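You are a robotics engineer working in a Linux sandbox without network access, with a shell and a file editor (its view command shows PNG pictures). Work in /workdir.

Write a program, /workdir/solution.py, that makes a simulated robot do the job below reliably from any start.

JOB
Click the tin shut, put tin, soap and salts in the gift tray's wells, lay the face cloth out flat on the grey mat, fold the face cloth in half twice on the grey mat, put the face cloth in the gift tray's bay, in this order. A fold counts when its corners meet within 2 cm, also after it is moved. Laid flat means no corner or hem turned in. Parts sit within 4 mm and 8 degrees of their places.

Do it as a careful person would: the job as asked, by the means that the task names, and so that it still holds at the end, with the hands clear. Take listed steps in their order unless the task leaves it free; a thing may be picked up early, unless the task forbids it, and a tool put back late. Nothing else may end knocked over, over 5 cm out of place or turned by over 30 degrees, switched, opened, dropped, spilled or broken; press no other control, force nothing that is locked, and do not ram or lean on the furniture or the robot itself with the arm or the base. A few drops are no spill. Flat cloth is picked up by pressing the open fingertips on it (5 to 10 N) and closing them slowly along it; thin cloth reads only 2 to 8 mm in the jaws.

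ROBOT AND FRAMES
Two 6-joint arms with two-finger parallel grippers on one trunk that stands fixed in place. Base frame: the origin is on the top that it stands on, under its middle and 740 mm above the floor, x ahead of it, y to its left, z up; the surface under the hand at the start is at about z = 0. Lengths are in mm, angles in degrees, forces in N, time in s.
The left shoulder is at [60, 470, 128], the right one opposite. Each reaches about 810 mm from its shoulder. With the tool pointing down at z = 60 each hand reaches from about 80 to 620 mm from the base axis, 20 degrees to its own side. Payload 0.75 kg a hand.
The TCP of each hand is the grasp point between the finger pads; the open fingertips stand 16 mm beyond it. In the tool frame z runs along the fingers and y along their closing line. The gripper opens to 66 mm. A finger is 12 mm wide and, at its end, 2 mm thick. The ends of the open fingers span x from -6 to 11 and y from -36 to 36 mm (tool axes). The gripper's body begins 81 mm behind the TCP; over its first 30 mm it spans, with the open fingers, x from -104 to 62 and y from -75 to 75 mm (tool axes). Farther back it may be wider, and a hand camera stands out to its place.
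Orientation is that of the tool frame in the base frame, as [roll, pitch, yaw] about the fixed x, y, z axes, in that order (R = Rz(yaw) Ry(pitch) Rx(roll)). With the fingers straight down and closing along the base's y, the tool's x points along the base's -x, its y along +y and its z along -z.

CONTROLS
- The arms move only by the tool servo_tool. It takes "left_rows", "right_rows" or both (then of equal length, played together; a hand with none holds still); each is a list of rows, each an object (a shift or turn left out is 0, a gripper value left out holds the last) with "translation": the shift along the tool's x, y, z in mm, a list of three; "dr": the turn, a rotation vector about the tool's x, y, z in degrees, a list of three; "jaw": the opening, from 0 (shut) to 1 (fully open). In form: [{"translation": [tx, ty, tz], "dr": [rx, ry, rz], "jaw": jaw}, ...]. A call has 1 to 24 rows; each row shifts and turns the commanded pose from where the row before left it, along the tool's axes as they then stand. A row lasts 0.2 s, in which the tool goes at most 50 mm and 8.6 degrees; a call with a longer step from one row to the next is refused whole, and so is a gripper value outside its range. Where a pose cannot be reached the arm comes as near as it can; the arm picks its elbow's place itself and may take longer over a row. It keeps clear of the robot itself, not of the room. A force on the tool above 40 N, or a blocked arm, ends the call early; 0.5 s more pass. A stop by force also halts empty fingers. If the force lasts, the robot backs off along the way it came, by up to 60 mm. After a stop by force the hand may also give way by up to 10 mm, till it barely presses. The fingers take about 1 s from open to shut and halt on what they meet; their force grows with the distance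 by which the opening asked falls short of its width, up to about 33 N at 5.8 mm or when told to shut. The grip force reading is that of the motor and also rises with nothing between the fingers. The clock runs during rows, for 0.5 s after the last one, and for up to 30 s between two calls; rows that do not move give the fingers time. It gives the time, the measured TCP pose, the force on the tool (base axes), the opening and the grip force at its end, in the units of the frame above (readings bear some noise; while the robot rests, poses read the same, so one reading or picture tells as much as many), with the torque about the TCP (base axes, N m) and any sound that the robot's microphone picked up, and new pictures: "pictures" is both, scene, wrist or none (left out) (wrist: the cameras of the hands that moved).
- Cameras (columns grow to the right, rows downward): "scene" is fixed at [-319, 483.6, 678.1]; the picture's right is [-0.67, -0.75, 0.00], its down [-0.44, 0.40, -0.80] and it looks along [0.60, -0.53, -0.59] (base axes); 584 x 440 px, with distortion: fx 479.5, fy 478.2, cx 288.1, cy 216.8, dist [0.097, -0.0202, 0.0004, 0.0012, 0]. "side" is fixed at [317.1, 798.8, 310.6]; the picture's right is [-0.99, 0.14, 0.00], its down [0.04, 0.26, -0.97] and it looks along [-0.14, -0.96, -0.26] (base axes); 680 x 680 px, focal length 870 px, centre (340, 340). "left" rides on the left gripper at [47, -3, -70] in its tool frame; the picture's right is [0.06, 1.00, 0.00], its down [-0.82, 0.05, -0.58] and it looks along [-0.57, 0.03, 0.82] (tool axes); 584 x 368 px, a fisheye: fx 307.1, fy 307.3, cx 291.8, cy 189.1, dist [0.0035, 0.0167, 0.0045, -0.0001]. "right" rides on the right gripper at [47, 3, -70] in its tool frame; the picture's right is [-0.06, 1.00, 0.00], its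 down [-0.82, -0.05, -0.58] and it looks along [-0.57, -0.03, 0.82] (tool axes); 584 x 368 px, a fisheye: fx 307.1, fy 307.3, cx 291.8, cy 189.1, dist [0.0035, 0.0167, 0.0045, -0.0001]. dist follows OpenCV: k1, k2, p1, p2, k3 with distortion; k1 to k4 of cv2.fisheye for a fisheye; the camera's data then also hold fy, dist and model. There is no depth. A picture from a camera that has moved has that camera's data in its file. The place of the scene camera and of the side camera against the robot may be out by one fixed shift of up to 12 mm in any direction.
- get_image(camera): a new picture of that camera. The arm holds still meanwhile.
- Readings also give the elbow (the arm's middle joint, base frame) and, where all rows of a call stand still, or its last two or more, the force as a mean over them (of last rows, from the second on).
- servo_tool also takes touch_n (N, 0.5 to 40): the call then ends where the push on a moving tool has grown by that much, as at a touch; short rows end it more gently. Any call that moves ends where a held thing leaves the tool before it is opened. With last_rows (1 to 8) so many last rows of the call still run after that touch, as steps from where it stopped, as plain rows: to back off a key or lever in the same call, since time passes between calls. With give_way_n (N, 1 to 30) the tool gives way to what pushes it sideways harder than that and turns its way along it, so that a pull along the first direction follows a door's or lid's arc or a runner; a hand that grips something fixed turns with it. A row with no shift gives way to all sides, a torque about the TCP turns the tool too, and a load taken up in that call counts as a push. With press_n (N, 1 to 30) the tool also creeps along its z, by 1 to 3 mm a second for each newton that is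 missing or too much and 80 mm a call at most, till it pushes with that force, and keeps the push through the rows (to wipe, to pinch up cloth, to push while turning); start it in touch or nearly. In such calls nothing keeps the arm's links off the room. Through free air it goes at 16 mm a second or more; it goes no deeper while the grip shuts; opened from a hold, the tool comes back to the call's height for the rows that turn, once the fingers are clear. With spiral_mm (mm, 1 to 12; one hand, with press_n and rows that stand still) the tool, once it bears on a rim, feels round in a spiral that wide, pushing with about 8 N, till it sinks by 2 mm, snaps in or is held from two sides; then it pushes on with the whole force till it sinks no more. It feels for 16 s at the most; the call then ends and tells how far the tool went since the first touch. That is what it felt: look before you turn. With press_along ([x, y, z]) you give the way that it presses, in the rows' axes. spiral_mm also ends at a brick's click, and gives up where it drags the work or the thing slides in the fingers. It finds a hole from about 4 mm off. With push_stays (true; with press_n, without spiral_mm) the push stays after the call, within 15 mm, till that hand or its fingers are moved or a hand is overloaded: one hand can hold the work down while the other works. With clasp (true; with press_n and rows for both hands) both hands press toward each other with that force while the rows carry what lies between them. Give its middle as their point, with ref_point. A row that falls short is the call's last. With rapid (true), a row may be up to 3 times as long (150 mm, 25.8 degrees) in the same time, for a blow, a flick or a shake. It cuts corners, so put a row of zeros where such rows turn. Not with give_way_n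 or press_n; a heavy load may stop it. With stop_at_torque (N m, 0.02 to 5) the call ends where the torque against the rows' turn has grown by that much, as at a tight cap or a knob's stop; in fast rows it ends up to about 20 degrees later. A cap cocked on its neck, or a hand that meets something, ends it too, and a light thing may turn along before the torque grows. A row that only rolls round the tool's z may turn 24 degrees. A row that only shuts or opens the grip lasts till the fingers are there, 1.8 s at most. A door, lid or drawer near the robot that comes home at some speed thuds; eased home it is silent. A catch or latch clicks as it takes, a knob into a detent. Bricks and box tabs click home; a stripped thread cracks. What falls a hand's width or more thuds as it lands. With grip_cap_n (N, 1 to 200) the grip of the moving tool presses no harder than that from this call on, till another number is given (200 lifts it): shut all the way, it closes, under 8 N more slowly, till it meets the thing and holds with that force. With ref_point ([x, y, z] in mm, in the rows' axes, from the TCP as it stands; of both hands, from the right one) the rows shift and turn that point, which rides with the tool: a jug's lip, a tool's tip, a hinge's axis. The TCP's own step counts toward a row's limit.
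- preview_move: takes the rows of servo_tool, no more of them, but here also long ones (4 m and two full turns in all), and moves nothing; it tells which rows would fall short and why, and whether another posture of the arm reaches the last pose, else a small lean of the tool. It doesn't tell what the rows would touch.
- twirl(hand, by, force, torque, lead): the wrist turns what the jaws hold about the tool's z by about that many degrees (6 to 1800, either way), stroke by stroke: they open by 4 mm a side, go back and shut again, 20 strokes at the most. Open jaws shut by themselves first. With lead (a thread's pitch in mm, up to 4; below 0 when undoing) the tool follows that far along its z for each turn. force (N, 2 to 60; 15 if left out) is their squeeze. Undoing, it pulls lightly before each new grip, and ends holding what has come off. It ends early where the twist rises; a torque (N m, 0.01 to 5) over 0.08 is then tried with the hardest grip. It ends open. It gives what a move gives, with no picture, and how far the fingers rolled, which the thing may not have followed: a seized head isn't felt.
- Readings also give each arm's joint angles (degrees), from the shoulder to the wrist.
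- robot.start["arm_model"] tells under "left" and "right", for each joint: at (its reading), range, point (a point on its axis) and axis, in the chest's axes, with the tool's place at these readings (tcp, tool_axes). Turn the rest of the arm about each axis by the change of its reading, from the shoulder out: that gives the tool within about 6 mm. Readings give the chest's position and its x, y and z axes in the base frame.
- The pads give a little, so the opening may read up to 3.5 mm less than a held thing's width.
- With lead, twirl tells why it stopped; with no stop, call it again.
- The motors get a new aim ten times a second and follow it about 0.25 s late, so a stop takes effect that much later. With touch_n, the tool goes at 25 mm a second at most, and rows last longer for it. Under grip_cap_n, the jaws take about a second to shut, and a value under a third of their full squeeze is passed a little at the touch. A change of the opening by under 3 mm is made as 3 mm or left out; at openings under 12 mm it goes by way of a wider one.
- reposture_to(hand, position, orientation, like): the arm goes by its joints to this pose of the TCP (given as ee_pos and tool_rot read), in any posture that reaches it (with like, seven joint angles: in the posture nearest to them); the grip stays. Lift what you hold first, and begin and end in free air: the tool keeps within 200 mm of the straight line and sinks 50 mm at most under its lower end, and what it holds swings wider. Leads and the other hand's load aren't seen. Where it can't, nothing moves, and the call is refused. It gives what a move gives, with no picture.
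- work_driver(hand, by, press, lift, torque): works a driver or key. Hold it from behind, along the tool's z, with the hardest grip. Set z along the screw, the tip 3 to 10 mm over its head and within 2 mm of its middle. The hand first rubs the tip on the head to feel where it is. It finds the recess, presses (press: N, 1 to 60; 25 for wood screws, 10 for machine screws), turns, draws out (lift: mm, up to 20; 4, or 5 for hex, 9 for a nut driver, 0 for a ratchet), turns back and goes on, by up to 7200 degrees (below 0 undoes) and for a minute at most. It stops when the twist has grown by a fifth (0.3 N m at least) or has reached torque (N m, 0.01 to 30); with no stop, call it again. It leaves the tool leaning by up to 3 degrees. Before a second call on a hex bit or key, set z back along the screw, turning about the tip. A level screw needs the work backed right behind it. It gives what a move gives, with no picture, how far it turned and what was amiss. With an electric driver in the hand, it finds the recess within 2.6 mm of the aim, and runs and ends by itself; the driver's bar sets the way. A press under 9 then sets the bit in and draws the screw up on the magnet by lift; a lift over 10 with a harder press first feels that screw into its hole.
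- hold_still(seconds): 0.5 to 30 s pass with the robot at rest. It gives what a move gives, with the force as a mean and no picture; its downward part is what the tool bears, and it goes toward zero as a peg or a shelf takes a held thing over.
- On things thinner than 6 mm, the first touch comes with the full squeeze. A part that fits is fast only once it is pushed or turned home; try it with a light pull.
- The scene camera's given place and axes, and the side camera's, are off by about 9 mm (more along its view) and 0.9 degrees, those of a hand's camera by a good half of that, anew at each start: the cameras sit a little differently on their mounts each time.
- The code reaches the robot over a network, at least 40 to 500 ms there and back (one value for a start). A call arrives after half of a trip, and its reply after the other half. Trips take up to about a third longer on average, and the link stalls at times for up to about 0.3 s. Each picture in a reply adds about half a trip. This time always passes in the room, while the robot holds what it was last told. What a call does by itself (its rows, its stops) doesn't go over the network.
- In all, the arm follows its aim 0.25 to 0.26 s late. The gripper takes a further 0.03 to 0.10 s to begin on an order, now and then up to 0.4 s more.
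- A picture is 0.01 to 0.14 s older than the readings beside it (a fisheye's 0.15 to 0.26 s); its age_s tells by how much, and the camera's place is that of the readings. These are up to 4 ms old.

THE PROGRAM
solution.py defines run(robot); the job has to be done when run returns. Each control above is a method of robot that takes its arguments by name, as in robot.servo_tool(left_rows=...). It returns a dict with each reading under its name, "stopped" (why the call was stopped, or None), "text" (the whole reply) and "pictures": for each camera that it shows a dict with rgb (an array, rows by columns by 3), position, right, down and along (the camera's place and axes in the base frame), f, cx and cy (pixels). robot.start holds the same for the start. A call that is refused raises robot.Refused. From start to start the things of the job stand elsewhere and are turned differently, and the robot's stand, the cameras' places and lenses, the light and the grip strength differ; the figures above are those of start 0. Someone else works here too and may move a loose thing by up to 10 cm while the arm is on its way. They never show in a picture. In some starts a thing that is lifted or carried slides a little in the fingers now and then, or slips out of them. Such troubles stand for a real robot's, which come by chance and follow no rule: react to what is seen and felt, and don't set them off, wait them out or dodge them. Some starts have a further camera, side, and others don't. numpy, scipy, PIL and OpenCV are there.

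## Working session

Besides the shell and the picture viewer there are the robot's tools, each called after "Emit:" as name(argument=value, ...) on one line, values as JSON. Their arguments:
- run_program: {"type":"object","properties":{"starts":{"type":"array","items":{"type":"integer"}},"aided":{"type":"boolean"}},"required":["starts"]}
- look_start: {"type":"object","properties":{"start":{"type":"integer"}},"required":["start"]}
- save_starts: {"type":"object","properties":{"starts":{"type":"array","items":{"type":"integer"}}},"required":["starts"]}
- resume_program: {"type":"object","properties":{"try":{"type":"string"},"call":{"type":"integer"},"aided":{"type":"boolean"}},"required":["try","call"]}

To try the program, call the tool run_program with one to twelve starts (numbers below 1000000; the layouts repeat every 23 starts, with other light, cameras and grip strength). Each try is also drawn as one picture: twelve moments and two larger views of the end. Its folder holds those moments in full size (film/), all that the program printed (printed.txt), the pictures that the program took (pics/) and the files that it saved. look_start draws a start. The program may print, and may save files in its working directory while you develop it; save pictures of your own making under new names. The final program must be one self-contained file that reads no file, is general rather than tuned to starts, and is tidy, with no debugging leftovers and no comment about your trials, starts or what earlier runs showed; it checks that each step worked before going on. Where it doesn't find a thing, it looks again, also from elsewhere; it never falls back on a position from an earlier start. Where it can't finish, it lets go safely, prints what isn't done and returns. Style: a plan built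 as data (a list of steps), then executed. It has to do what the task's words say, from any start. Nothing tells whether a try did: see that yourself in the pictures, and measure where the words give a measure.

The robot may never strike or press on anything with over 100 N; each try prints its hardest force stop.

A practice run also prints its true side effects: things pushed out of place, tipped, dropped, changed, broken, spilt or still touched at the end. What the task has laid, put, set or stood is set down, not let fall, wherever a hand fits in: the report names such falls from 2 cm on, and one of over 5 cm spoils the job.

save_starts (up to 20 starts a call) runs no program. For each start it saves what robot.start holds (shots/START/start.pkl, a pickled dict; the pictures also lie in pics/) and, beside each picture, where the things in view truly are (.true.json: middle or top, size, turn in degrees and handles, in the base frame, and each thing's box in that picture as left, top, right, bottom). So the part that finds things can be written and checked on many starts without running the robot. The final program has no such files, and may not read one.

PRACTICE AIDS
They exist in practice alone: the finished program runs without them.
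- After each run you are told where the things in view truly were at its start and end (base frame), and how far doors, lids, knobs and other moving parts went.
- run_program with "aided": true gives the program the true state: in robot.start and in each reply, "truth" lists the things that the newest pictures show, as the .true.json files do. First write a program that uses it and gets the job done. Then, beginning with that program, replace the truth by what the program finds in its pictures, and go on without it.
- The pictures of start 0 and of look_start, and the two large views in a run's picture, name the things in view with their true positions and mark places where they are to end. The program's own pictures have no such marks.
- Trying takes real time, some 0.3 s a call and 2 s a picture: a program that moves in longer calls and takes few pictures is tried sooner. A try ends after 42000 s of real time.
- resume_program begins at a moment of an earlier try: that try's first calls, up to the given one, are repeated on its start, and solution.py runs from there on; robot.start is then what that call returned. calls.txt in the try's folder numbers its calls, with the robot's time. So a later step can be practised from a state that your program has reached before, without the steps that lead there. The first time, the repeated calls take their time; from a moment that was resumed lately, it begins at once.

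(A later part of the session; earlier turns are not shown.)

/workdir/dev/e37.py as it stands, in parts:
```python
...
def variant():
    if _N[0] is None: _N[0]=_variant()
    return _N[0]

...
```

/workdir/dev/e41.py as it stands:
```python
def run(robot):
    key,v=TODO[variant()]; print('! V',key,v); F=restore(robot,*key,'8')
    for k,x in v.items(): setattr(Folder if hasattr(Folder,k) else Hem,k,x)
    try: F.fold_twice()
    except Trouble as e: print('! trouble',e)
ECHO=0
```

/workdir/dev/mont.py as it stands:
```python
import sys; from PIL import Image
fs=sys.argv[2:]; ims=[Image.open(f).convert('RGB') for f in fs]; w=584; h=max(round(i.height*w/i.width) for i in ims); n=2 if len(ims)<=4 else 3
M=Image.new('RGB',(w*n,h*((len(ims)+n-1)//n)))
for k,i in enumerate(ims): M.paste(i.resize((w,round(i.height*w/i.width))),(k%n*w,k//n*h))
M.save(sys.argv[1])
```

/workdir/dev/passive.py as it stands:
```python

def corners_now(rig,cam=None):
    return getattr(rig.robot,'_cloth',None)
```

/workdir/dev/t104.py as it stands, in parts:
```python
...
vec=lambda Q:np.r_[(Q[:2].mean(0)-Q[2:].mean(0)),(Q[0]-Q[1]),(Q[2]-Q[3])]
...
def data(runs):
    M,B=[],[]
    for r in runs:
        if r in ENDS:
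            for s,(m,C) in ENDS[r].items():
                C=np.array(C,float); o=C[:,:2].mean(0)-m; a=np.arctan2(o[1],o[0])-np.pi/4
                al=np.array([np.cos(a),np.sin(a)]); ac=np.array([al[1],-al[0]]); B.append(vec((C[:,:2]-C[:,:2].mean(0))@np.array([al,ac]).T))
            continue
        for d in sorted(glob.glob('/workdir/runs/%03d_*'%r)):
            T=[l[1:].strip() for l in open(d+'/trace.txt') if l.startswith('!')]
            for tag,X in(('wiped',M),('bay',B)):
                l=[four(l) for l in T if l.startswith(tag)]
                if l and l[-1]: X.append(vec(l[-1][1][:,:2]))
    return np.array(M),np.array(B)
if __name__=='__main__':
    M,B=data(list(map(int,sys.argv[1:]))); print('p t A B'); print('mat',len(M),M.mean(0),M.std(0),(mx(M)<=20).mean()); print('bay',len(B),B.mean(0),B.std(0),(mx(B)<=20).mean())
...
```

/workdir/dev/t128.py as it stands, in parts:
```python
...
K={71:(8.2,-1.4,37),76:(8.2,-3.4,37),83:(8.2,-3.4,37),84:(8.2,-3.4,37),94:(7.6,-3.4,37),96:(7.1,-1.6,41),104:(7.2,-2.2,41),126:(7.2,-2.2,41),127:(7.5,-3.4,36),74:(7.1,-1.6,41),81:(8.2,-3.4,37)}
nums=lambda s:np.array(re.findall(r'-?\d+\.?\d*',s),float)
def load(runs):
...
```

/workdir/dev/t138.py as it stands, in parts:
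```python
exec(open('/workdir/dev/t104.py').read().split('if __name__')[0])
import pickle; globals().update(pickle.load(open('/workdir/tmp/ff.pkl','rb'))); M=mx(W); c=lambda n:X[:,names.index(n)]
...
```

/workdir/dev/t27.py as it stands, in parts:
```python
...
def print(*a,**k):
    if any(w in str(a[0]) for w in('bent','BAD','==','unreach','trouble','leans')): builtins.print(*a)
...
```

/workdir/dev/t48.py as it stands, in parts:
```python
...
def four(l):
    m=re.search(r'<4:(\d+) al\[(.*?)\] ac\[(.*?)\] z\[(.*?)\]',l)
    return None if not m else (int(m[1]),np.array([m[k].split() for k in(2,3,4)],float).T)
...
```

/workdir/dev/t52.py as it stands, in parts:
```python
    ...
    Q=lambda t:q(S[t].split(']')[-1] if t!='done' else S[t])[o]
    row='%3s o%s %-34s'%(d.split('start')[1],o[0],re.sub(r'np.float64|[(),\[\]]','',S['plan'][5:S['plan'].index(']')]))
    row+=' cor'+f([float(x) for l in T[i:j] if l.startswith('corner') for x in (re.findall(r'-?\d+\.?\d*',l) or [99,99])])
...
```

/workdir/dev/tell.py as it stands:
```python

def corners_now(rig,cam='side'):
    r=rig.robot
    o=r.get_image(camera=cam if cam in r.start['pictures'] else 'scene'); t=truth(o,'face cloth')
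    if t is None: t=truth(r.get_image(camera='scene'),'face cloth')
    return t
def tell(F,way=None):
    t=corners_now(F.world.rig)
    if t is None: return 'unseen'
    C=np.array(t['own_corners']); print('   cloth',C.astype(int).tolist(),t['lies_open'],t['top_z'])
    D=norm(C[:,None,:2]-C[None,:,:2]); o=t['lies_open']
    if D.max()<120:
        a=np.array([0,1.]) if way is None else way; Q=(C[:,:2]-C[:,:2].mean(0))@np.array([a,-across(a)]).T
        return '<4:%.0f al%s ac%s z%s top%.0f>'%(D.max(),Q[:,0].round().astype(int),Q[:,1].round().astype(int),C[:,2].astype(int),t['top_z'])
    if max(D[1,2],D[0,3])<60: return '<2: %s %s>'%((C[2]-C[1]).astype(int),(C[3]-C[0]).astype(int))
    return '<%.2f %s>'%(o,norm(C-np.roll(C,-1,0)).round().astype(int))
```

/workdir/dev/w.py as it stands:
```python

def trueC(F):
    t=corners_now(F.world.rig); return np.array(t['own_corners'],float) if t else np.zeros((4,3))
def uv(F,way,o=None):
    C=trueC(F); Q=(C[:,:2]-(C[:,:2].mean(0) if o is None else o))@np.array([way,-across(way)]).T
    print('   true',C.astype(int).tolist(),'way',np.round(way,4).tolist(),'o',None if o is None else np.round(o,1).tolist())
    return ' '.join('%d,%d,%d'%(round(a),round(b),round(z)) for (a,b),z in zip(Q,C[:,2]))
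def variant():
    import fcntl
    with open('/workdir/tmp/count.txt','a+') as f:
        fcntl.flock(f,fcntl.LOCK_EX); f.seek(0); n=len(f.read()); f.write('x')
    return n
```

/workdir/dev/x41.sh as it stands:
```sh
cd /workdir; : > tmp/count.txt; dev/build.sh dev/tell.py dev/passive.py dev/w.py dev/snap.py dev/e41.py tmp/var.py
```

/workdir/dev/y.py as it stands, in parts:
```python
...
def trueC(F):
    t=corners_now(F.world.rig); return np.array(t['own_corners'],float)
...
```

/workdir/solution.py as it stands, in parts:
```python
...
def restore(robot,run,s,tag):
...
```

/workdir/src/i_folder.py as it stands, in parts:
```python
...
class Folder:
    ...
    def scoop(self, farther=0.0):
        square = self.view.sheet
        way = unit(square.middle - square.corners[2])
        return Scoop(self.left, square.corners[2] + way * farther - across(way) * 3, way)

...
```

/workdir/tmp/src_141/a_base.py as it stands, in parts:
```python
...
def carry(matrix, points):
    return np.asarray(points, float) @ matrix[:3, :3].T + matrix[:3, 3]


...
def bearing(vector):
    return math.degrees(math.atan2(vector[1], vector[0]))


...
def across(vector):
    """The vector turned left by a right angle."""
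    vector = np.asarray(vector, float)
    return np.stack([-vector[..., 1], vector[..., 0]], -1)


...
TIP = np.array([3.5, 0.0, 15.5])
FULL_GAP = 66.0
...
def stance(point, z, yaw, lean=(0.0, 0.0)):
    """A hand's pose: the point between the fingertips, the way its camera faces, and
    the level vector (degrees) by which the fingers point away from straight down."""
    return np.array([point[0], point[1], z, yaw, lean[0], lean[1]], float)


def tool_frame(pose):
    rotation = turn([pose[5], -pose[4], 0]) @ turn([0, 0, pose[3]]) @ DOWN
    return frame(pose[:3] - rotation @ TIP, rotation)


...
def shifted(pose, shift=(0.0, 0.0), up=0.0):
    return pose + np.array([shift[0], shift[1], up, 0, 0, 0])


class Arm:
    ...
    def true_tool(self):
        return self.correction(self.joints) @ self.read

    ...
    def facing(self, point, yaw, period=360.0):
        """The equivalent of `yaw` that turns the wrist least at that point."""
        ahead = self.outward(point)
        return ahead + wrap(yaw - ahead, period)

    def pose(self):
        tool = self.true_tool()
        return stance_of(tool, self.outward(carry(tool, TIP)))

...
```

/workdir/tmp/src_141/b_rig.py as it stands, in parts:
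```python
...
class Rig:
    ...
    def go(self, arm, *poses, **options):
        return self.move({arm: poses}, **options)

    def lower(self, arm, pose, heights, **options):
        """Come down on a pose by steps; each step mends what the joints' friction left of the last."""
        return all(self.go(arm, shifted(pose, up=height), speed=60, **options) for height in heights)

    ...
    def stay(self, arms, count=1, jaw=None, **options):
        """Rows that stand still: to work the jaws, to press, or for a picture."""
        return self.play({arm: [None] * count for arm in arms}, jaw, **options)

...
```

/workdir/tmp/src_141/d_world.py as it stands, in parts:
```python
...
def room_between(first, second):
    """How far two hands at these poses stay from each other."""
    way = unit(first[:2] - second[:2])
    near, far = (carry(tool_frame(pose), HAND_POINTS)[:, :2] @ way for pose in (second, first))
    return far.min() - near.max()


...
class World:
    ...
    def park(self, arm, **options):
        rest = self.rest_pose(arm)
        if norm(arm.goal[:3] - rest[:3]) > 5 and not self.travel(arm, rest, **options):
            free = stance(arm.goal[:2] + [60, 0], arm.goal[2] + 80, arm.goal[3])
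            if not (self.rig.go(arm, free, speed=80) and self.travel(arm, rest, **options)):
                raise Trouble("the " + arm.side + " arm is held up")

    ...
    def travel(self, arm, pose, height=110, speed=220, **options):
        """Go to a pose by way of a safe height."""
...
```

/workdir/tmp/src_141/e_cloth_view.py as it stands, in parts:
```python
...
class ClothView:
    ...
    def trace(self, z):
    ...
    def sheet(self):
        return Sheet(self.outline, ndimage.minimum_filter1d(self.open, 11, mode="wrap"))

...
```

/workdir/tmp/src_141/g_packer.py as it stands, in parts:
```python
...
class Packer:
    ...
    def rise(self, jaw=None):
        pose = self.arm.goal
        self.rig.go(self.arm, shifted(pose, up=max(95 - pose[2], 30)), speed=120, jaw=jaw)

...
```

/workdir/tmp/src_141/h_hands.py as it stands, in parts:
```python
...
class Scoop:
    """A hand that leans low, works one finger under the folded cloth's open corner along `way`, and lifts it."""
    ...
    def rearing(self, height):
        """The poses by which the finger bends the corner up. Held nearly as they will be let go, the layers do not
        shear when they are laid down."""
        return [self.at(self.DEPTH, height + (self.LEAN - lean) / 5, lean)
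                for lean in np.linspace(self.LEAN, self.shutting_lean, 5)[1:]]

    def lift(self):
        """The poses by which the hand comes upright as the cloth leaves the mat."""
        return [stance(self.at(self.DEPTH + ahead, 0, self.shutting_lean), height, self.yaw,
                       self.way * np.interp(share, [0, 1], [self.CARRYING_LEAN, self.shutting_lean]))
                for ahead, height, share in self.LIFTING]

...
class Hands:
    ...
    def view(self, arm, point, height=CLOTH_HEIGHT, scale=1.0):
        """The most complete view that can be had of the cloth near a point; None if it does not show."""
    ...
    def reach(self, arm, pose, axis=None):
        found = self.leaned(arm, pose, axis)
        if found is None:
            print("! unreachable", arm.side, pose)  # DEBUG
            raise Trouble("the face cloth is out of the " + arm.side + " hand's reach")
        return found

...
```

```bash
cd /workdir; grep -H 'snap' runs/140_start794/trace.txt runs/140_start796/trace.txt runs/127_start785/trace.txt; cat > dev/e42.py <<'E'
def show(F,sc,tag):
    C=trueC(F); K=np.array([sc.way,across(sc.way)]).T; arm=F.left; p=arm.pose()
    tip=(p[:2]-sc.at(0)[:2])@K; D=np.c_[(C[:,:2]-sc.corner)@K,C[:,2]]
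    print('! %s tip%s z%.1f F%s'%(tag,tip.round(),p[2]-sc.at(0)[2],arm.force.round()),'in',D[:,0].round().astype(int),'side',D[:,1].round().astype(int),'z',D[:,2].astype(int))
def saw(a,b,step=1.5,sway=11,h=0): return [(d,sway*(-1)**i,h) for i,d in enumerate(np.arange(a,b,step))]+[(b,0,h)]
def trial(F,path=(),pin=None,pics=False,skim=-1.5,aside=0,lay=True,rear=35,pin_n=6,unpin=99,lean=55):
    H,W,arm=F.hands,F.world,F.left; rig=W.rig; Scoop.LEAN=lean; Scoop.at.__defaults__=(0.0,lean); sc=F.scoop(); side=across(sc.way); sc.shutting_lean=rear; R=F.right
    rig.robot.get_image(camera='scene'); C0=trueC(F); way=across(F.view.sheet.ahead); Q=rel(F,way); show(F,sc,'first')
    at=lambda d,s=0,h=0: shifted(sc.at(d,h),side*(s+aside))
    if pin:
        pt=sc.corner+sc.way*pin; P=H.reach(R,stance(pt,20,R.facing(pt,bearing(sc.way)+180,180),-sc.way*25)); print('! pin',P.round(),room_between(P,sc.at(38)))
        W.travel(R,shifted(P,up=50),jaw=0,rest=0); rig.lower(R,P,(16,8),rest=0); rig.stay([R],7,press_n=pin_n,press_along=(-tool_frame(P)[2,:3]).tolist(),push_stays=True); print('! pinned',R.pose().round(),R.force.round())
    else: W.park(R)
    def free(): rig.go(R,shifted(R.goal,sc.way*10,25),shifted(R.goal,sc.way*70,90),speed=120,rest=0)
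    W.travel(arm,at(-13,0,50),height=150,jaw=50,rest=0); rig.lower(arm,at(-13),(12,3),rest=0)
    rig.stay([arm],5,press_n=2,press_along=(-tool_frame(at(0))[2,:3]).tolist()); z=arm.pose()[2]-at(0)[2]+skim
    for i,(seg,speed) in enumerate(path):
        if pin and i==unpin: free(); pin=None
        rig.go(arm,*[at(d,s,z+h) for d,s,h in seg],speed=speed,rest=2 if pics else 1,**({'pictures':'wrist'} if pics else {})); show(F,sc,'at')
    if pin: free()
    sc.DEPTH=path[-1][0][-1][0]
    rig.go(arm,*[shifted(p,side*aside) for p in sc.rearing(z)],speed=30); show(F,sc,'reared')
    rig.stay([arm],4,jaw=0,**({'pictures':'wrist'} if pics else {})); print('! took',arm.gap)
    C=trueC(F); T=arm.true_tool(); k=(carry(T,TIP)-C)@T[:3,2]; e=k+C0[:,:2]@sc.way-np.array([3,2,1,0])*6*math.radians(90-rear); print('! stick',k.round(),'LOSS',(e[:3].mean()-e).round(1))
    if not lay: return
    W.park(R)
    H.carry({arm:[H.reach(arm,p) for p in sc.lift()]},90); end=shifted(sc.lift()[-1],-sc.way*30+[-20,50],13-212)
    H.carry({arm:[H.reach(arm,shifted(end,sc.way*r,z)) for r,z in F.LAYING]},90); rig.stay([arm],5,jaw=FULL_GAP); H.rise([arm])
    rig.robot.get_image(camera='scene'); d=rel(F,way)-Q; print('! free d0%s d12%s d3%s'%(d[0].round(),(d[1]-d[2]).round(),d[3].round()),tell(F,way))
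def rel(F,way):
    C=trueC(F); B=C[:,:2]@np.array([way,-across(way)]).T; return B-B[1:3].mean(0)
def run(robot):
    key,v=TODO[variant()]; print('! V',key); F=restore(robot,*key,'11')
    try: trial(F,**v)
    except Trouble as e: print('! trouble',e)
ECHO=1300
E
sed 's/e41/e42/' dev/x41.sh > dev/x42.sh; chmod +x dev/x42.sh
cat > tmp/var.py <<'E'
K=(140,794)
TODO=[(K,dict(path=[(saw(-11,12),120),(saw(12,25),120),(saw(25,38),120)],pics=True,lay=False)),
(K,dict(path=[(saw(-11,12),120),(saw(12,25),120),(saw(25,38),120)],pin=85,lay=False))]
E
dev/x42.sh
```

```text
runs/140_start794/trace.txt:#35 t106.3 w123 L [226.4 261.8  61.3] F[-0.  0. 17.] g0.0/21  heard: snap
runs/140_start794/trace.txt:   snap 6 82
runs/140_start794/trace.txt:   snap 7 109
runs/140_start794/trace.txt:   snap 8 128
runs/140_start794/trace.txt:   snap 9 145
runs/140_start794/trace.txt:   snap 10 158
runs/140_start794/trace.txt:   snap 11 171
runs/140_start796/trace.txt:#39 t124.1 w141 L [353.  160.9  60.5] F[-4.  3. 18.] g0.0/25  heard: snap
runs/140_start796/trace.txt:   snap 6 96
runs/140_start796/trace.txt:   snap 7 131
runs/140_start796/trace.txt:   snap 8 149
runs/140_start796/trace.txt:   snap 9 177
runs/140_start796/trace.txt:   snap 10 190
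runs/140_start796/trace.txt:   snap 11 200
runs/127_start785/trace.txt:#35 t100.5 w93 L [271.4 246.1  61.8] F[-2.  2. 16.] g0.0/23  heard: snap
runs/127_start785/trace.txt:   snap 6 82
runs/127_start785/trace.txt:   snap 7 105
runs/127_start785/trace.txt:   snap 8 121
runs/127_start785/trace.txt:   snap 9 137
runs/127_start785/trace.txt:   snap 10 150
runs/127_start785/trace.txt:   snap 11 161
```

Emit:
resume_program(try="140_start794", call=171, aided=true)

```text
start 794: the program ran to its end; ended at 499 s after 11 calls; force stops 0; side effects: face cloth is still touched; picture: runs/143_start794/film.png
truly, at the start (base frame, mm): scrub tin middle [222.0, 262.0, 23.0], turned -76.0 degrees; soap bar middle [156.0, 144.0, 20.0], turned -84.0 degrees; bath salt tube middle [249.0, 166.0, 37.0], turned -76.0 degrees; tin lid middle [129.0, 236.0, 12.0], turned -76.0 degrees; face cloth middle [309.0, -542.0, 23.0], its own corners [[299.0, -617.0, 5.0], [358.0, -537.0, 3.0], [291.0, -402.0, 3.0], [230.0, -619.0, 4.0]], 32% lying open; grey mat top [185.0, -210.0, 0.0], turned 90.0 degrees; gift tray's bay top [183.0, 201.0, 6.0], turned -76.0 degrees; gift tray middle [223.0, 211.0, 12.0], turned -76.0 degrees
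truly, at the end (base frame, mm): scrub tin middle [310.0, 304.0, 29.0], turned -80.0 degrees; soap bar middle [326.0, 231.0, 28.0], turned -75.0 degrees; bath salt tube middle [344.0, 164.0, 37.0], turned -75.0 degrees; tin lid middle [310.0, 304.0, 44.0], turned -78.0 degrees; face cloth middle [261.0, -194.0, 14.0], its own corners [[223.0, -137.0, 54.0], [223.0, -125.0, 53.0], [224.0, -143.0, 33.0], [224.0, -155.0, 20.0]], 25% lying open; grey mat top [185.0, -210.0, 0.0], turned 90.0 degrees; gift tray's bay top [183.0, 201.0, 6.0], turned -75.0 degrees; gift tray middle [223.0, 211.0, 12.0], turned -75.0 degrees; cotton bud pot middle [675.0, -480.0, 48.0], turned -75.0 degrees
wall 64 s | ! V (140, 794) / ! first tip[-408.  365.] z197.1 F[-0. -0. -1.] in [ 8 -4 10 10] side [ -6   1  -8 -13] z [21 11  8  4] / ! at tip[ 9. -4.] z1.2 F[-2. -2.  2.] in [ 8 -3 10 10] side [ -6   0  -8 -13] z [21 11  8  4] / ! at tip[25. -1.] z1.4 F[-3. 14.  9.] in [ 8 -2 13 15] side [ -5   1  -7 -14] z [25 20 12  8] / ! at tip[37. -2.] z1.2 F[-4. 15. 10.] in [10  1 19 29] side [ -6   0  -8 -15] z [29 26 16  9] / ! reared tip[44. -2.] z-6.1 F[-4. 13.  3.] in [16  9 24 31] side [ -7   1  -7 -14] z [40 39 21 11] / ! took 8.4 / ! stick [49. 53. 28. 12.] LOSS [-2.4 -1.6  4.  14.9]
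```

Emit:
resume_program(try="140_start794", call=171, aided=true)

```text
start 794: the program ran to its end; ended at 507 s after 16 calls; force stops 0; side effects: face cloth is still touched; picture: runs/144_start794/film.png
truly, at the start (base frame, mm): scrub tin middle [222.0, 262.0, 23.0], turned -76.0 degrees; soap bar middle [156.0, 144.0, 20.0], turned -84.0 degrees; bath salt tube middle [249.0, 166.0, 37.0], turned -76.0 degrees; tin lid middle [129.0, 236.0, 12.0], turned -76.0 degrees; face cloth middle [309.0, -542.0, 23.0], its own corners [[299.0, -617.0, 5.0], [358.0, -537.0, 3.0], [291.0, -402.0, 3.0], [230.0, -619.0, 4.0]], 32% lying open; grey mat top [185.0, -210.0, 0.0], turned 90.0 degrees; gift tray's bay top [183.0, 201.0, 6.0], turned -76.0 degrees; gift tray middle [223.0, 211.0, 12.0], turned -76.0 degrees
truly, at the end (base frame, mm): scrub tin middle [310.0, 304.0, 29.0], turned -80.0 degrees; soap bar middle [326.0, 231.0, 28.0], turned -75.0 degrees; bath salt tube middle [344.0, 164.0, 37.0], turned -75.0 degrees; tin lid middle [310.0, 304.0, 44.0], turned -78.0 degrees; face cloth middle [260.0, -193.0, 14.0], its own corners [[221.0, -138.0, 56.0], [230.0, -139.0, 32.0], [221.0, -143.0, 34.0], [221.0, -152.0, 24.0]], 24% lying open; grey mat top [185.0, -210.0, 0.0], turned 90.0 degrees; gift tray's bay top [183.0, 201.0, 6.0], turned -75.0 degrees; gift tray middle [223.0, 211.0, 12.0], turned -75.0 degrees
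wall 133 s | ! V (140, 794) / ! first tip[-408.  365.] z197.1 F[-0. -0. -1.] in [ 8 -4 10 10] side [ -6   1  -8 -13] z [21 11  8  4] / ! pin [ 248. -180.   20.  125.  -14.   20.] -36.9970525191971 / ! pinned [ 249. -179.   13.  125.  -15.   21.] [1. 1. 7.] / ! at tip[10. -3.] z1.4 F[-2. -6.  2.] in [ 9 -2 11 10] side [ -6   2  -7 -13] z [21 11  8  4] / ! at tip[23. -4.] z1.5 F[-3. 13.  8.] in [10 11 13 13] side [ -5   1  -7 -14] z [27 11 14 10] / ! at tip[38. -1.] z1.0 F[-3. 14. 10.] in [12 17 17 23] side [ -5   2  -7 -13] z [33 16 18 12] / ! reared tip[45. -1.] z-6.0 F[-4. 12.  3.] in [20 24 24 29] side [ -7   1  -7 -14] z [46 22 25 15] / ! took 8.6 / ! stick [50. 27. 30. 18.] LOSS [-11.7  16.9  -5.2   1.8]
```

```bash
cd /workdir; ls runs/143_start794/pics; python3 dev/mont.py tmp/m.png $(ls runs/143_start794/pics/*_left.png | tail -4)
```

```text
210_right.json
210_right.png
211_scene.json
211_scene.png
217_left.json
217_left.png
218_left.json
218_left.png
219_left.json
219_left.png
222_left.json
222_left.png
```

View /workdir/tmp/m.png

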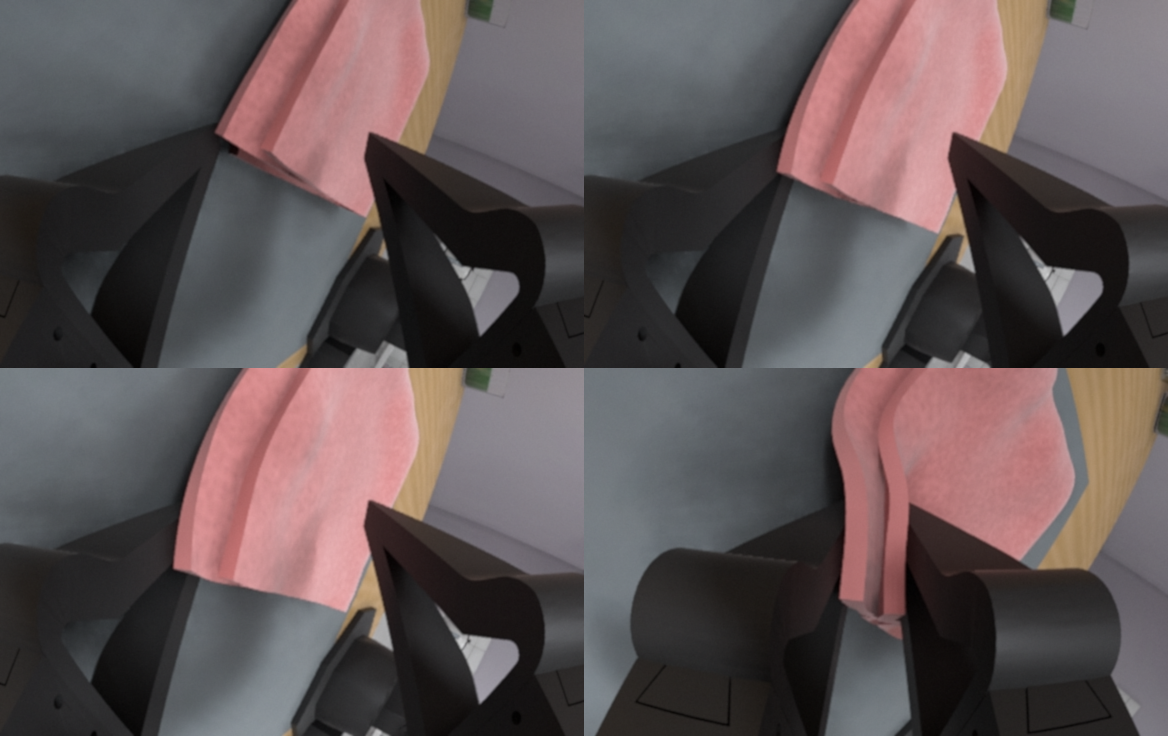

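```bash
cd /workdir; cat > tmp/var.py <<'E'
K=(140,794)
TODO=[(K,dict(path=[(saw(-11,12,3),120),(saw(12,38,1.5,18),190)],lay=False)),
(K,dict(path=[(saw(-11,18,2),120),(saw(18,38,1.2,11,2.5),120)],lay=False)),
(K,dict(path=[(saw(-11,12,3),120),(saw(12,54),120),([(38,0,2)],40)],lay=False))]
E
sed -i 's/^ECHO=1300/ECHO=700/' dev/e42.py; dev/x42.sh
```

```text
(no output)
```

Emit:
resume_program(try="140_start794", call=171, aided=true)

```text
start 794: the program ran to its end; ended at 495 s after 10 calls; force stops 0; side effects: face cloth is still touched; picture: runs/145_start794/film.png
truly, at the start (base frame, mm): scrub tin middle [222.0, 262.0, 23.0], turned -76.0 degrees; soap bar middle [156.0, 144.0, 20.0], turned -84.0 degrees; bath salt tube middle [249.0, 166.0, 37.0], turned -76.0 degrees; tin lid middle [129.0, 236.0, 12.0], turned -76.0 degrees; face cloth middle [309.0, -542.0, 23.0], its own corners [[299.0, -617.0, 5.0], [358.0, -537.0, 3.0], [291.0, -402.0, 3.0], [230.0, -619.0, 4.0]], 32% lying open; grey mat top [185.0, -210.0, 0.0], turned 90.0 degrees; gift tray's bay top [183.0, 201.0, 6.0], turned -76.0 degrees; gift tray middle [223.0, 211.0, 12.0], turned -76.0 degrees
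truly, at the end (base frame, mm): scrub tin middle [310.0, 304.0, 29.0], turned -80.0 degrees; soap bar middle [326.0, 231.0, 28.0], turned -75.0 degrees; bath salt tube middle [344.0, 164.0, 37.0], turned -75.0 degrees; tin lid middle [310.0, 304.0, 44.0], turned -78.0 degrees; face cloth middle [260.0, -185.0, 15.0], its own corners [[220.0, -126.0, 57.0], [232.0, -136.0, 30.0], [229.0, -151.0, 18.0], [228.0, -158.0, 10.0]], 23% lying open; grey mat top [185.0, -210.0, 0.0], turned 90.0 degrees; gift tray's bay top [183.0, 201.0, 6.0], turned -75.0 degrees; gift tray middle [223.0, 211.0, 12.0], turned -75.0 degrees; cotton bud pot middle [675.0, -480.0, 48.0], turned -75.0 degrees
wall 52 s | ! V (140, 794) / ! first tip[-408.  365.] z197.1 F[-0. -0. -1.] in [ 8 -4 10 10] side [ -6   1  -8 -13] z [21 11  8  4] / ! at tip[10. -1.] z1.7 F[-0. -3. -0.] in [ 8 -1 10 10] side [ -6   0  -8 -13] z [21 11  8  4] / ! at tip[38. -8.] z0.8 F[-2. -8.  3.] in [13 16 29 37] side [ -9  -6 -15 -23] z [30 18 10  4] / ! reared tip[43. -3.] z-6.0 F[-4. 10.  3.] in [13 21 31 35] side [ -6  -2 -13 -19] z [38 23 11  3] / ! took 11.6 / ! stick [58. 28. 11.  2.] LOSS [-22.7  12.8   9.9  14. ]
```

Emit:
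resume_program(try="140_start794", call=171, aided=true)

```text
start 794: the program ran to its end; ended at 496 s after 10 calls; force stops 0; side effects: face cloth is still touched; picture: runs/146_start794/film.png
truly, at the start (base frame, mm): scrub tin middle [222.0, 262.0, 23.0], turned -76.0 degrees; soap bar middle [156.0, 144.0, 20.0], turned -84.0 degrees; bath salt tube middle [249.0, 166.0, 37.0], turned -76.0 degrees; tin lid middle [129.0, 236.0, 12.0], turned -76.0 degrees; face cloth middle [309.0, -542.0, 23.0], its own corners [[299.0, -617.0, 5.0], [358.0, -537.0, 3.0], [291.0, -402.0, 3.0], [230.0, -619.0, 4.0]], 32% lying open; grey mat top [185.0, -210.0, 0.0], turned 90.0 degrees; gift tray's bay top [183.0, 201.0, 6.0], turned -76.0 degrees; gift tray middle [223.0, 211.0, 12.0], turned -76.0 degrees
truly, at the end (base frame, mm): scrub tin middle [310.0, 304.0, 29.0], turned -80.0 degrees; soap bar middle [326.0, 231.0, 28.0], turned -75.0 degrees; bath salt tube middle [344.0, 164.0, 37.0], turned -75.0 degrees; tin lid middle [310.0, 304.0, 44.0], turned -78.0 degrees; face cloth middle [259.0, -193.0, 14.0], its own corners [[221.0, -137.0, 56.0], [221.0, -124.0, 54.0], [220.0, -142.0, 35.0], [220.0, -153.0, 23.0]], 25% lying open; grey mat top [185.0, -210.0, 0.0], turned 90.0 degrees; gift tray's bay top [183.0, 201.0, 6.0], turned -75.0 degrees; gift tray middle [223.0, 211.0, 12.0], turned -75.0 degrees; cotton bud pot middle [675.0, -480.0, 48.0], turned -75.0 degrees
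wall 56 s | ! V (140, 794) / ! first tip[-408.  365.] z197.1 F[-0. -0. -1.] in [ 8 -4 10 10] side [ -6   1  -8 -13] z [21 11  8  4] / ! at tip[15. -3.] z1.2 F[-4. 15.  9.] in [ 8 -4 10 11] side [ -6   1  -8 -15] z [22 15  9  6] / ! at tip[39. -1.] z1.3 F[-3. 13.  8.] in [10 -1 16 26] side [ -6   0  -8 -14] z [32 27 18 11] / ! reared tip[45. -1.] z-6.1 F[-3. 11.  4.] in [16  9 22 30] side [ -6   1  -9 -14] z [43 41 25 14] / ! took 8.5 / ! stick [50. 55. 31. 16.] LOSS [-2.1 -1.   3.2 12.8]
```

Emit:
resume_program(try="140_start794", call=171, aided=true)

```text
start 794: the program ran to its end; ended at 499 s after 12 calls; force stops 0; side effects: face cloth is still touched; picture: runs/147_start794/film.png
truly, at the start (base frame, mm): scrub tin middle [222.0, 262.0, 23.0], turned -76.0 degrees; soap bar middle [156.0, 144.0, 20.0], turned -84.0 degrees; bath salt tube middle [249.0, 166.0, 37.0], turned -76.0 degrees; tin lid middle [129.0, 236.0, 12.0], turned -76.0 degrees; face cloth middle [309.0, -542.0, 23.0], its own corners [[299.0, -617.0, 5.0], [358.0, -537.0, 3.0], [291.0, -402.0, 3.0], [230.0, -619.0, 4.0]], 32% lying open; grey mat top [185.0, -210.0, 0.0], turned 90.0 degrees; gift tray's bay top [183.0, 201.0, 6.0], turned -76.0 degrees; gift tray middle [223.0, 211.0, 12.0], turned -76.0 degrees
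truly, at the end (base frame, mm): scrub tin middle [310.0, 304.0, 29.0], turned -80.0 degrees; soap bar middle [326.0, 231.0, 28.0], turned -75.0 degrees; bath salt tube middle [344.0, 164.0, 37.0], turned -75.0 degrees; tin lid middle [310.0, 304.0, 44.0], turned -78.0 degrees; face cloth middle [256.0, -185.0, 15.0], its own corners [[215.0, -131.0, 57.0], [226.0, -135.0, 32.0], [223.0, -149.0, 23.0], [219.0, -161.0, 8.0]], 23% lying open; grey mat top [185.0, -210.0, 0.0], turned 90.0 degrees; gift tray's bay top [183.0, 201.0, 6.0], turned -75.0 degrees; gift tray middle [223.0, 211.0, 12.0], turned -75.0 degrees; cotton bud pot middle [675.0, -480.0, 48.0], turned -75.0 degrees
wall 73 s | ! V (140, 794) / ! first tip[-408.  365.] z197.1 F[-0. -0. -1.] in [ 8 -4 10 10] side [ -6   1  -8 -13] z [21 11  8  4] / ! at tip[13.  3.] z2.1 F[ 0. -3. -0.] in [ 8 -2 10 10] side [ -6   2  -8 -13] z [21 14  9  4] / ! at tip[51. -9.] z1.1 F[-3.  1.  3.] in [17 28 41 48] side [-12  -7 -19 -25] z [35 18 12  2] / ! at tip[40. -2.] z1.1 F[  2. -12.  -1.] in [12 16 28 42] side [ -9   0 -12 -21] z [36 18 12  3] / ! reared tip[44. -0.] z-6.0 F[-2. 12.  4.] in [14 20 29 39] side [ -8   1 -10 -19] z [42 25 14  3] / ! took 10.7 / ! stick [56. 30. 17.  0.] LOSS [-18.8  12.7   6.1  17.3]
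```

```bash
cd /workdir; cat > dev/t139.py <<'E'
exec(open('/workdir/dev/t104.py').read().split('if __name__')[0])
nums=lambda s:np.array(re.findall(r'-?\d+\.?\d*',s),float)
rows=[]
for r in map(int,sys.argv[1:]):
    for d in sorted(glob.glob('/workdir/runs/%03d_*'%r)):
        L=open(d+'/trace.txt').read().split('\n'); T=[l[1:].strip() for l in L if l.startswith('!')]
        g=lambda t:[l for l in T if l.startswith(t)]
        if not g('under') or not g('bay'): continue
        u=g('under')[-1]; C=nums(u[u.index('[['):]).reshape(2,4); a,b=four(g('stack')[-1])[1],four(g('bay')[-1])[1]; dv=vec(b[:,:2])-vec(a[:,:2]); loss=(dv[4]-dv[5])/2**.5
        i=max(k for k,l in enumerate(L) if l.startswith('!  under')); Fz=[nums(l.split('F')[1])[:3] for l in L[i-3:i] if l.startswith('#')]
        rows.append(np.r_[loss,C[:,3],C[:,2],nums(u)[0],a[3,2],a[2,2]]); print(d[-12:],'loss %4.1f'%loss,'c3',C[:,3],'c2',C[:,2],'z',a[:,2],'skim',nums(u)[0],'Fz',[x[2] for x in Fz],g('stack')[-1][6:24])
R=np.array(rows); print(np.corrcoef(R.T)[0].round(2))
E
python3 dev/t139.py 126 127 140 | sed 's/np.float64//g'
```

```text
126_start760 loss  0.0 c3 [10. -3.] c2 [12.  8.] z [22. 16. 11.  6.] skim 1.2 Fz [(6.0), (6.0), (-1.0)] [ 187. -127.] -48 
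126_start761 loss  3.5 c3 [ 7. -6.] c2 [8. 2.] z [24. 18. 10.  6.] skim 1.3 Fz [(6.0), (8.0), (-0.0)] [ 203. -121.] -53 
126_start762 loss 12.0 c3 [ -4. -14.] c2 [-4. -6.] z [25. 19. 10.  7.] skim 0.5 Fz [(6.0), (6.0), (-2.0)] [ 201. -130.] -50 
126_start764 loss  3.5 c3 [ 9. -2.] c2 [11. 10.] z [24. 15. 10.  7.] skim 4.1 Fz [(3.0), (3.0), (-2.0)] [ 194. -120.] -49 
126_start765 loss  4.2 c3 [ 9. -4.] c2 [10.  5.] z [21. 16. 10.  4.] skim -1.4 Fz [(6.0), (5.0), (-1.0)] [ 188. -126.] -47 
126_start766 loss  4.9 c3 [12. -7.] c2 [13.  3.] z [22. 16. 10.  6.] skim 1.3 Fz [(7.0), (8.0), (1.0)] [ 180. -116.] -45 
126_start767 loss  9.9 c3 [  0. -11.] c2 [ 2. -2.] z [22. 19. 10.  6.] skim 0.7 Fz [(7.0), (6.0), (-1.0)] [ 196. -117.] -50 
126_start768 loss  0.7 c3 [ 9. -7.] c2 [11.  4.] z [23. 16. 11.  6.] skim 0.9 Fz [(7.0), (5.0), (-0.0)] [ 197. -118.] -47 
126_start769 loss -1.4 c3 [ 9. -7.] c2 [11.  6.] z [24. 16. 10.  5.] skim 1.7 Fz [(4.0), (5.0), (-1.0)] [ 199. -125.] -50 
126_start776 loss  0.0 c3 [  6. -10.] c2 [9. 3.] z [25. 15.  9.  5.] skim 1.9 Fz [(7.0), (7.0), (-0.0)] [ 187. -125.] -46 
127_start777 loss 18.4 c3 [ 3. -6.] c2 [4. 4.] z [24. 16. 10.  8.] skim 2.1 Fz [(4.0), (3.0), (-3.0)] [ 197. -130.] -51 
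127_start778 loss 12.0 c3 [  5. -11.] c2 [ 8. -1.] z [26. 16.  9.  4.] skim 1.9 Fz [(7.0), (5.0), (-1.0)] [ 198. -130.] -48 
127_start779 loss  2.1 c3 [-1. -8.] c2 [-1.  3.] z [24. 15.  9.  5.] skim -0.2 Fz [(6.0), (6.0), (-1.0)] [ 201. -120.] -51 
127_start780 loss  8.5 c3 [ 6. -1.] c2 [4. 8.] z [25. 16. 10.  6.] skim 2.3 Fz [(6.0), (5.0), (-1.0)] [ 196. -130.] -47 
127_start781 loss 11.3 c3 [9. 0.] c2 [ 9. 10.] z [25. 18. 11.  6.] skim 1.2 Fz [(8.0), (8.0), (-0.0)] [ 199. -127.] -50 
127_start782 loss  3.5 c3 [ 16. -18.] c2 [ 17. -14.] z [20. 14.  8.  3.] skim 1.9 Fz [(6.0), (5.0), (-0.0)] [ 194. -118.] -46 
127_start783 loss  4.9 c3 [ 8. -3.] c2 [9. 6.] z [23. 16. 10.  6.] skim 1.2 Fz [(6.0), (6.0), (-0.0)] [ 192. -136.] -49 
127_start784 loss  6.4 c3 [14. -5.] c2 [14.  0.] z [21. 15.  9.  4.] skim 1.2 Fz [(6.0), (6.0), (-1.0)] [ 200. -124.] -53 
127_start785 loss 16.3 c3 [ 1. -6.] c2 [3. 5.] z [24. 14.  9.  7.] skim 0.7 Fz [(6.0), (7.0), (-1.0)] [ 197. -132.] -45 
127_start786 loss  1.4 c3 [ 5. -7.] c2 [8. 5.] z [24. 16.  9.  5.] skim 0.9 Fz [(7.0), (6.0), (-0.0)] [ 187. -112.] -50 
127_start787 loss -1.4 c3 [ 8. -3.] c2 [10. 17.] z [26. 13. 10.  7.] skim 4.2 Fz [(5.0), (5.0), (-3.0)] [ 200. -123.] -49 
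127_start788 loss  4.9 c3 [7. 1.] c2 [ 9. 10.] z [24. 15. 10.  5.] skim -0.7 Fz [(8.0), (6.0), (0.0)] [ 200. -138.] -51 
140_start789 loss  2.1 c3 [ 8. -5.] c2 [10.  4.] z [24. 19. 10.  5.] skim -0.9 Fz [(8.0), (8.0), (7.0)] [ 198. -135.] -50 
140_start790 loss  7.8 c3 [ 11. -12.] c2 [11. -7.] z [22. 17.  9.  4.] skim -0.6 Fz [(10.0), (8.0), (5.0)] [ 191. -123.] -50 
140_start791 loss -0.7 c3 [ 6. -6.] c2 [9. 7.] z [23. 15. 10.  6.] skim -0.9 Fz [(6.0), (9.0), (3.0)] [ 196. -137.] -47 
140_start792 loss -1.4 c3 [ 4. -6.] c2 [6. 5.] z [26. 16. 10.  6.] skim -1.0 Fz [(9.0), (7.0), (8.0)] [ 194. -121.] -50 
140_start793 loss  1.4 c3 [-2. -5.] c2 [1. 2.] z [23. 16. 10.  6.] skim -1.0 Fz [(7.0), (6.0), (6.0)] [ 197. -140.] -46 
140_start794 loss 16.3 c3 [ 10. -13.] c2 [10. -8.] z [21. 11.  8.  4.] skim -0.1 Fz [(12.0), (12.0), (10.0)] [ 198. -110.] -55 
140_start795 loss -0.7 c3 [-1. -4.] c2 [4. 6.] z [24. 15.  9.  4.] skim -0.6 Fz [(9.0), (9.0), (8.0)] [ 190. -137.] -50 
140_start796 loss 16.3 c3 [ 5. -4.] c2 [10. 15.] z [21. 14.  9.  5.] skim 0.6 Fz [(7.0), (8.0), (9.0)] [ 218. -113.] -61 
140_start797 loss  2.1 c3 [ 1. -3.] c2 [ 2. 10.] z [25. 16. 11.  8.] skim -0.4 Fz [(7.0), (8.0), (5.0)] [ 199. -135.] -49 
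140_start798 loss  3.5 c3 [ 1. -6.] c2 [4. 2.] z [23. 19.  9.  5.] skim -0.3 Fz [(8.0), (8.0), (3.0)] [ 189. -123.] -53 
140_start799 loss -4.9 c3 [ 3. -7.] c2 [7. 9.] z [24. 15.  9.  7.] skim -1.1 Fz [(9.0), (8.0), (4.0)] [ 180. -126.] -45 
140_start800 loss -2.8 c3 [ 2. -3.] c2 [4. 8.] z [23. 16. 10.  8.] skim 0.4 Fz [(8.0), (8.0), (2.0)] [ 196. -138.] -49 
[ 1.  -0.  -0.2 -0.1 -0.3  0.1 -0.1 -0.2]
```

```bash
cd /workdir; cat > tmp/var.py <<'E'
K=(140,794)
S=saw(-11,-2,3)[:-1]
TODO=[(K,dict(path=[([(-11,-11,0)]+S+[(d,-s,h) for d,s,h in saw(-2,38)],120)],aside=-6,lay=False)),
(K,dict(path=[([(-11,-11,0)]+S+[(d,-s,h) for d,s,h in saw(-2,38,1.2,8)],120)],aside=-11,lay=False))]
E
dev/x42.sh
```

```text
(no output)
```

Emit:
resume_program(try="140_start794", call=171, aided=true)

```text
start 794: the program ran to its end; ended at 496 s after 10 calls; force stops 0; side effects: face cloth is still touched; picture: runs/148_start794/film.png
truly, at the start (base frame, mm): scrub tin middle [222.0, 262.0, 23.0], turned -76.0 degrees; soap bar middle [156.0, 144.0, 20.0], turned -84.0 degrees; bath salt tube middle [249.0, 166.0, 37.0], turned -76.0 degrees; tin lid middle [129.0, 236.0, 12.0], turned -76.0 degrees; face cloth middle [309.0, -542.0, 23.0], its own corners [[299.0, -617.0, 5.0], [358.0, -537.0, 3.0], [291.0, -402.0, 3.0], [230.0, -619.0, 4.0]], 32% lying open; grey mat top [185.0, -210.0, 0.0], turned 90.0 degrees; gift tray's bay top [183.0, 201.0, 6.0], turned -76.0 degrees; gift tray middle [223.0, 211.0, 12.0], turned -76.0 degrees
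truly, at the end (base frame, mm): scrub tin middle [310.0, 304.0, 29.0], turned -80.0 degrees; soap bar middle [326.0, 231.0, 28.0], turned -75.0 degrees; bath salt tube middle [344.0, 164.0, 37.0], turned -75.0 degrees; tin lid middle [310.0, 304.0, 44.0], turned -78.0 degrees; face cloth middle [257.0, -192.0, 15.0], its own corners [[215.0, -142.0, 55.0], [214.0, -129.0, 52.0], [216.0, -143.0, 36.0], [221.0, -156.0, 18.0]], 24% lying open; grey mat top [185.0, -210.0, 0.0], turned 90.0 degrees; gift tray's bay top [183.0, 201.0, 6.0], turned -75.0 degrees; gift tray middle [223.0, 211.0, 12.0], turned -75.0 degrees; cotton bud pot middle [675.0, -480.0, 48.0], turned -75.0 degrees
wall 42 s | ! V (140, 794) / ! first tip[-408.  365.] z197.1 F[-0. -0. -1.] in [ 8 -4 10 10] side [ -6   1  -8 -13] z [21 11  8  4] / ! at tip[39.  4.] z1.1 F[-3.  0.  6.] in [10  2 18 30] side [-5  2 -5 -8] z [31 26 17  9] / ! reared tip[48.  3.] z-6.0 F[-3. 14.  4.] in [18 10 23 36] side [ -6   0  -6 -10] z [45 42 26 11] / ! took 9.2 / ! stick [52. 55. 35. 13.] LOSS [-1.4  0.3  1.1 18.2]
```

Emit:
resume_program(try="140_start794", call=171, aided=true)

```text
start 794: the program ran to its end; ended at 497 s after 10 calls; force stops 0; side effects: face cloth is still touched; picture: runs/149_start794/film.png
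truly, at the start (base frame, mm): scrub tin middle [222.0, 262.0, 23.0], turned -76.0 degrees; soap bar middle [156.0, 144.0, 20.0], turned -84.0 degrees; bath salt tube middle [249.0, 166.0, 37.0], turned -76.0 degrees; tin lid middle [129.0, 236.0, 12.0], turned -76.0 degrees; face cloth middle [309.0, -542.0, 23.0], its own corners [[299.0, -617.0, 5.0], [358.0, -537.0, 3.0], [291.0, -402.0, 3.0], [230.0, -619.0, 4.0]], 32% lying open; grey mat top [185.0, -210.0, 0.0], turned 90.0 degrees; gift tray's bay top [183.0, 201.0, 6.0], turned -76.0 degrees; gift tray middle [223.0, 211.0, 12.0], turned -76.0 degrees
truly, at the end (base frame, mm): scrub tin middle [310.0, 304.0, 29.0], turned -80.0 degrees; soap bar middle [326.0, 231.0, 28.0], turned -75.0 degrees; bath salt tube middle [344.0, 164.0, 37.0], turned -75.0 degrees; tin lid middle [310.0, 304.0, 44.0], turned -78.0 degrees; face cloth middle [256.0, -193.0, 14.0], its own corners [[212.0, -143.0, 53.0], [212.0, -130.0, 52.0], [213.0, -146.0, 34.0], [215.0, -156.0, 21.0]], 25% lying open; grey mat top [185.0, -210.0, 0.0], turned 90.0 degrees; gift tray's bay top [183.0, 201.0, 6.0], turned -75.0 degrees; gift tray middle [223.0, 211.0, 12.0], turned -75.0 degrees; cotton bud pot middle [675.0, -480.0, 48.0], turned -75.0 degrees
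wall 52 s | ! V (140, 794) / ! first tip[-408.  365.] z197.1 F[-0. -0. -1.] in [ 8 -4 10 10] side [ -6   1  -8 -13] z [21 11  8  4] / ! at tip[41.  1.] z1.0 F[-4. 15. 11.] in [11  1 16 28] side [ -5   2  -6 -10] z [34 27 19 12] / ! reared tip[48. -0.] z-5.9 F[-1. 14.  4.] in [18 11 23 32] side [ -6   2  -6 -11] z [44 42 26 15] / ! took 8.6 / ! stick [50. 54. 32. 16.] LOSS [-1.5 -0.4  1.9 12.5]
```

```bash
cd /workdir; cat > tmp/var.py <<'E'
K=(140,794)
S=saw(-11,-2,3)[:-1]
TODO=[(K,dict(path=[(S+saw(-2,25,1.5,9),120)],aside=-3,lay=True))]
E
dev/x42.sh
```

```text
(no output)
```

Emit:
resume_program(try="140_start794", call=171, aided=true)

```text
start 794: the program ran to its end; ended at 506 s after 14 calls; force stops 0; side effects: none; picture: runs/150_start794/film.png
truly, at the start (base frame, mm): scrub tin middle [222.0, 262.0, 23.0], turned -76.0 degrees; soap bar middle [156.0, 144.0, 20.0], turned -84.0 degrees; bath salt tube middle [249.0, 166.0, 37.0], turned -76.0 degrees; tin lid middle [129.0, 236.0, 12.0], turned -76.0 degrees; face cloth middle [309.0, -542.0, 23.0], its own corners [[299.0, -617.0, 5.0], [358.0, -537.0, 3.0], [291.0, -402.0, 3.0], [230.0, -619.0, 4.0]], 32% lying open; grey mat top [185.0, -210.0, 0.0], turned 90.0 degrees; gift tray's bay top [183.0, 201.0, 6.0], turned -76.0 degrees; gift tray middle [223.0, 211.0, 12.0], turned -76.0 degrees
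truly, at the end (base frame, mm): scrub tin middle [310.0, 304.0, 29.0], turned -80.0 degrees; soap bar middle [326.0, 231.0, 28.0], turned -75.0 degrees; bath salt tube middle [344.0, 164.0, 37.0], turned -75.0 degrees; tin lid middle [310.0, 304.0, 44.0], turned -78.0 degrees; face cloth middle [180.0, -76.0, 13.0], its own corners [[129.0, 3.0, 18.0], [135.0, 13.0, 9.0], [133.0, -4.0, 6.0], [131.0, -14.0, 3.0]], 27% lying open; grey mat top [185.0, -210.0, 0.0], turned 90.0 degrees; gift tray's bay top [183.0, 201.0, 6.0], turned -75.0 degrees; gift tray middle [223.0, 211.0, 12.0], turned -75.0 degrees; cotton bud pot middle [675.0, -480.0, 48.0], turned -75.0 degrees
wall 133 s | ! V (140, 794) / ! first tip[-408.  365.] z197.1 F[-0. -0. -1.] in [ 8 -4 10 10] side [ -6   1  -8 -13] z [21 11  8  4] / ! at tip[21. -8.] z1.0 F[-3.  7.  5.] in [ 8 -1 14 20] side [ -7   0  -9 -17] z [21 17  9  4] / ! reared tip[32. -6.] z-5.9 F[-4. 11.  3.] in [10  9 20 25] side [ -6   1  -7 -16] z [25 23 10  3] / ! took 8.0 / ! stick [39. 37. 16.  5.] LOSS [-5.2  1.7  3.5  9.2] / ! free d0[ 3. -6.] d12[1. 3.] d3[-7.  3.] <4:27 al[  3  14  -3 -14] ac[-3  1  1  1] z[18  9  6  3] top36>
```

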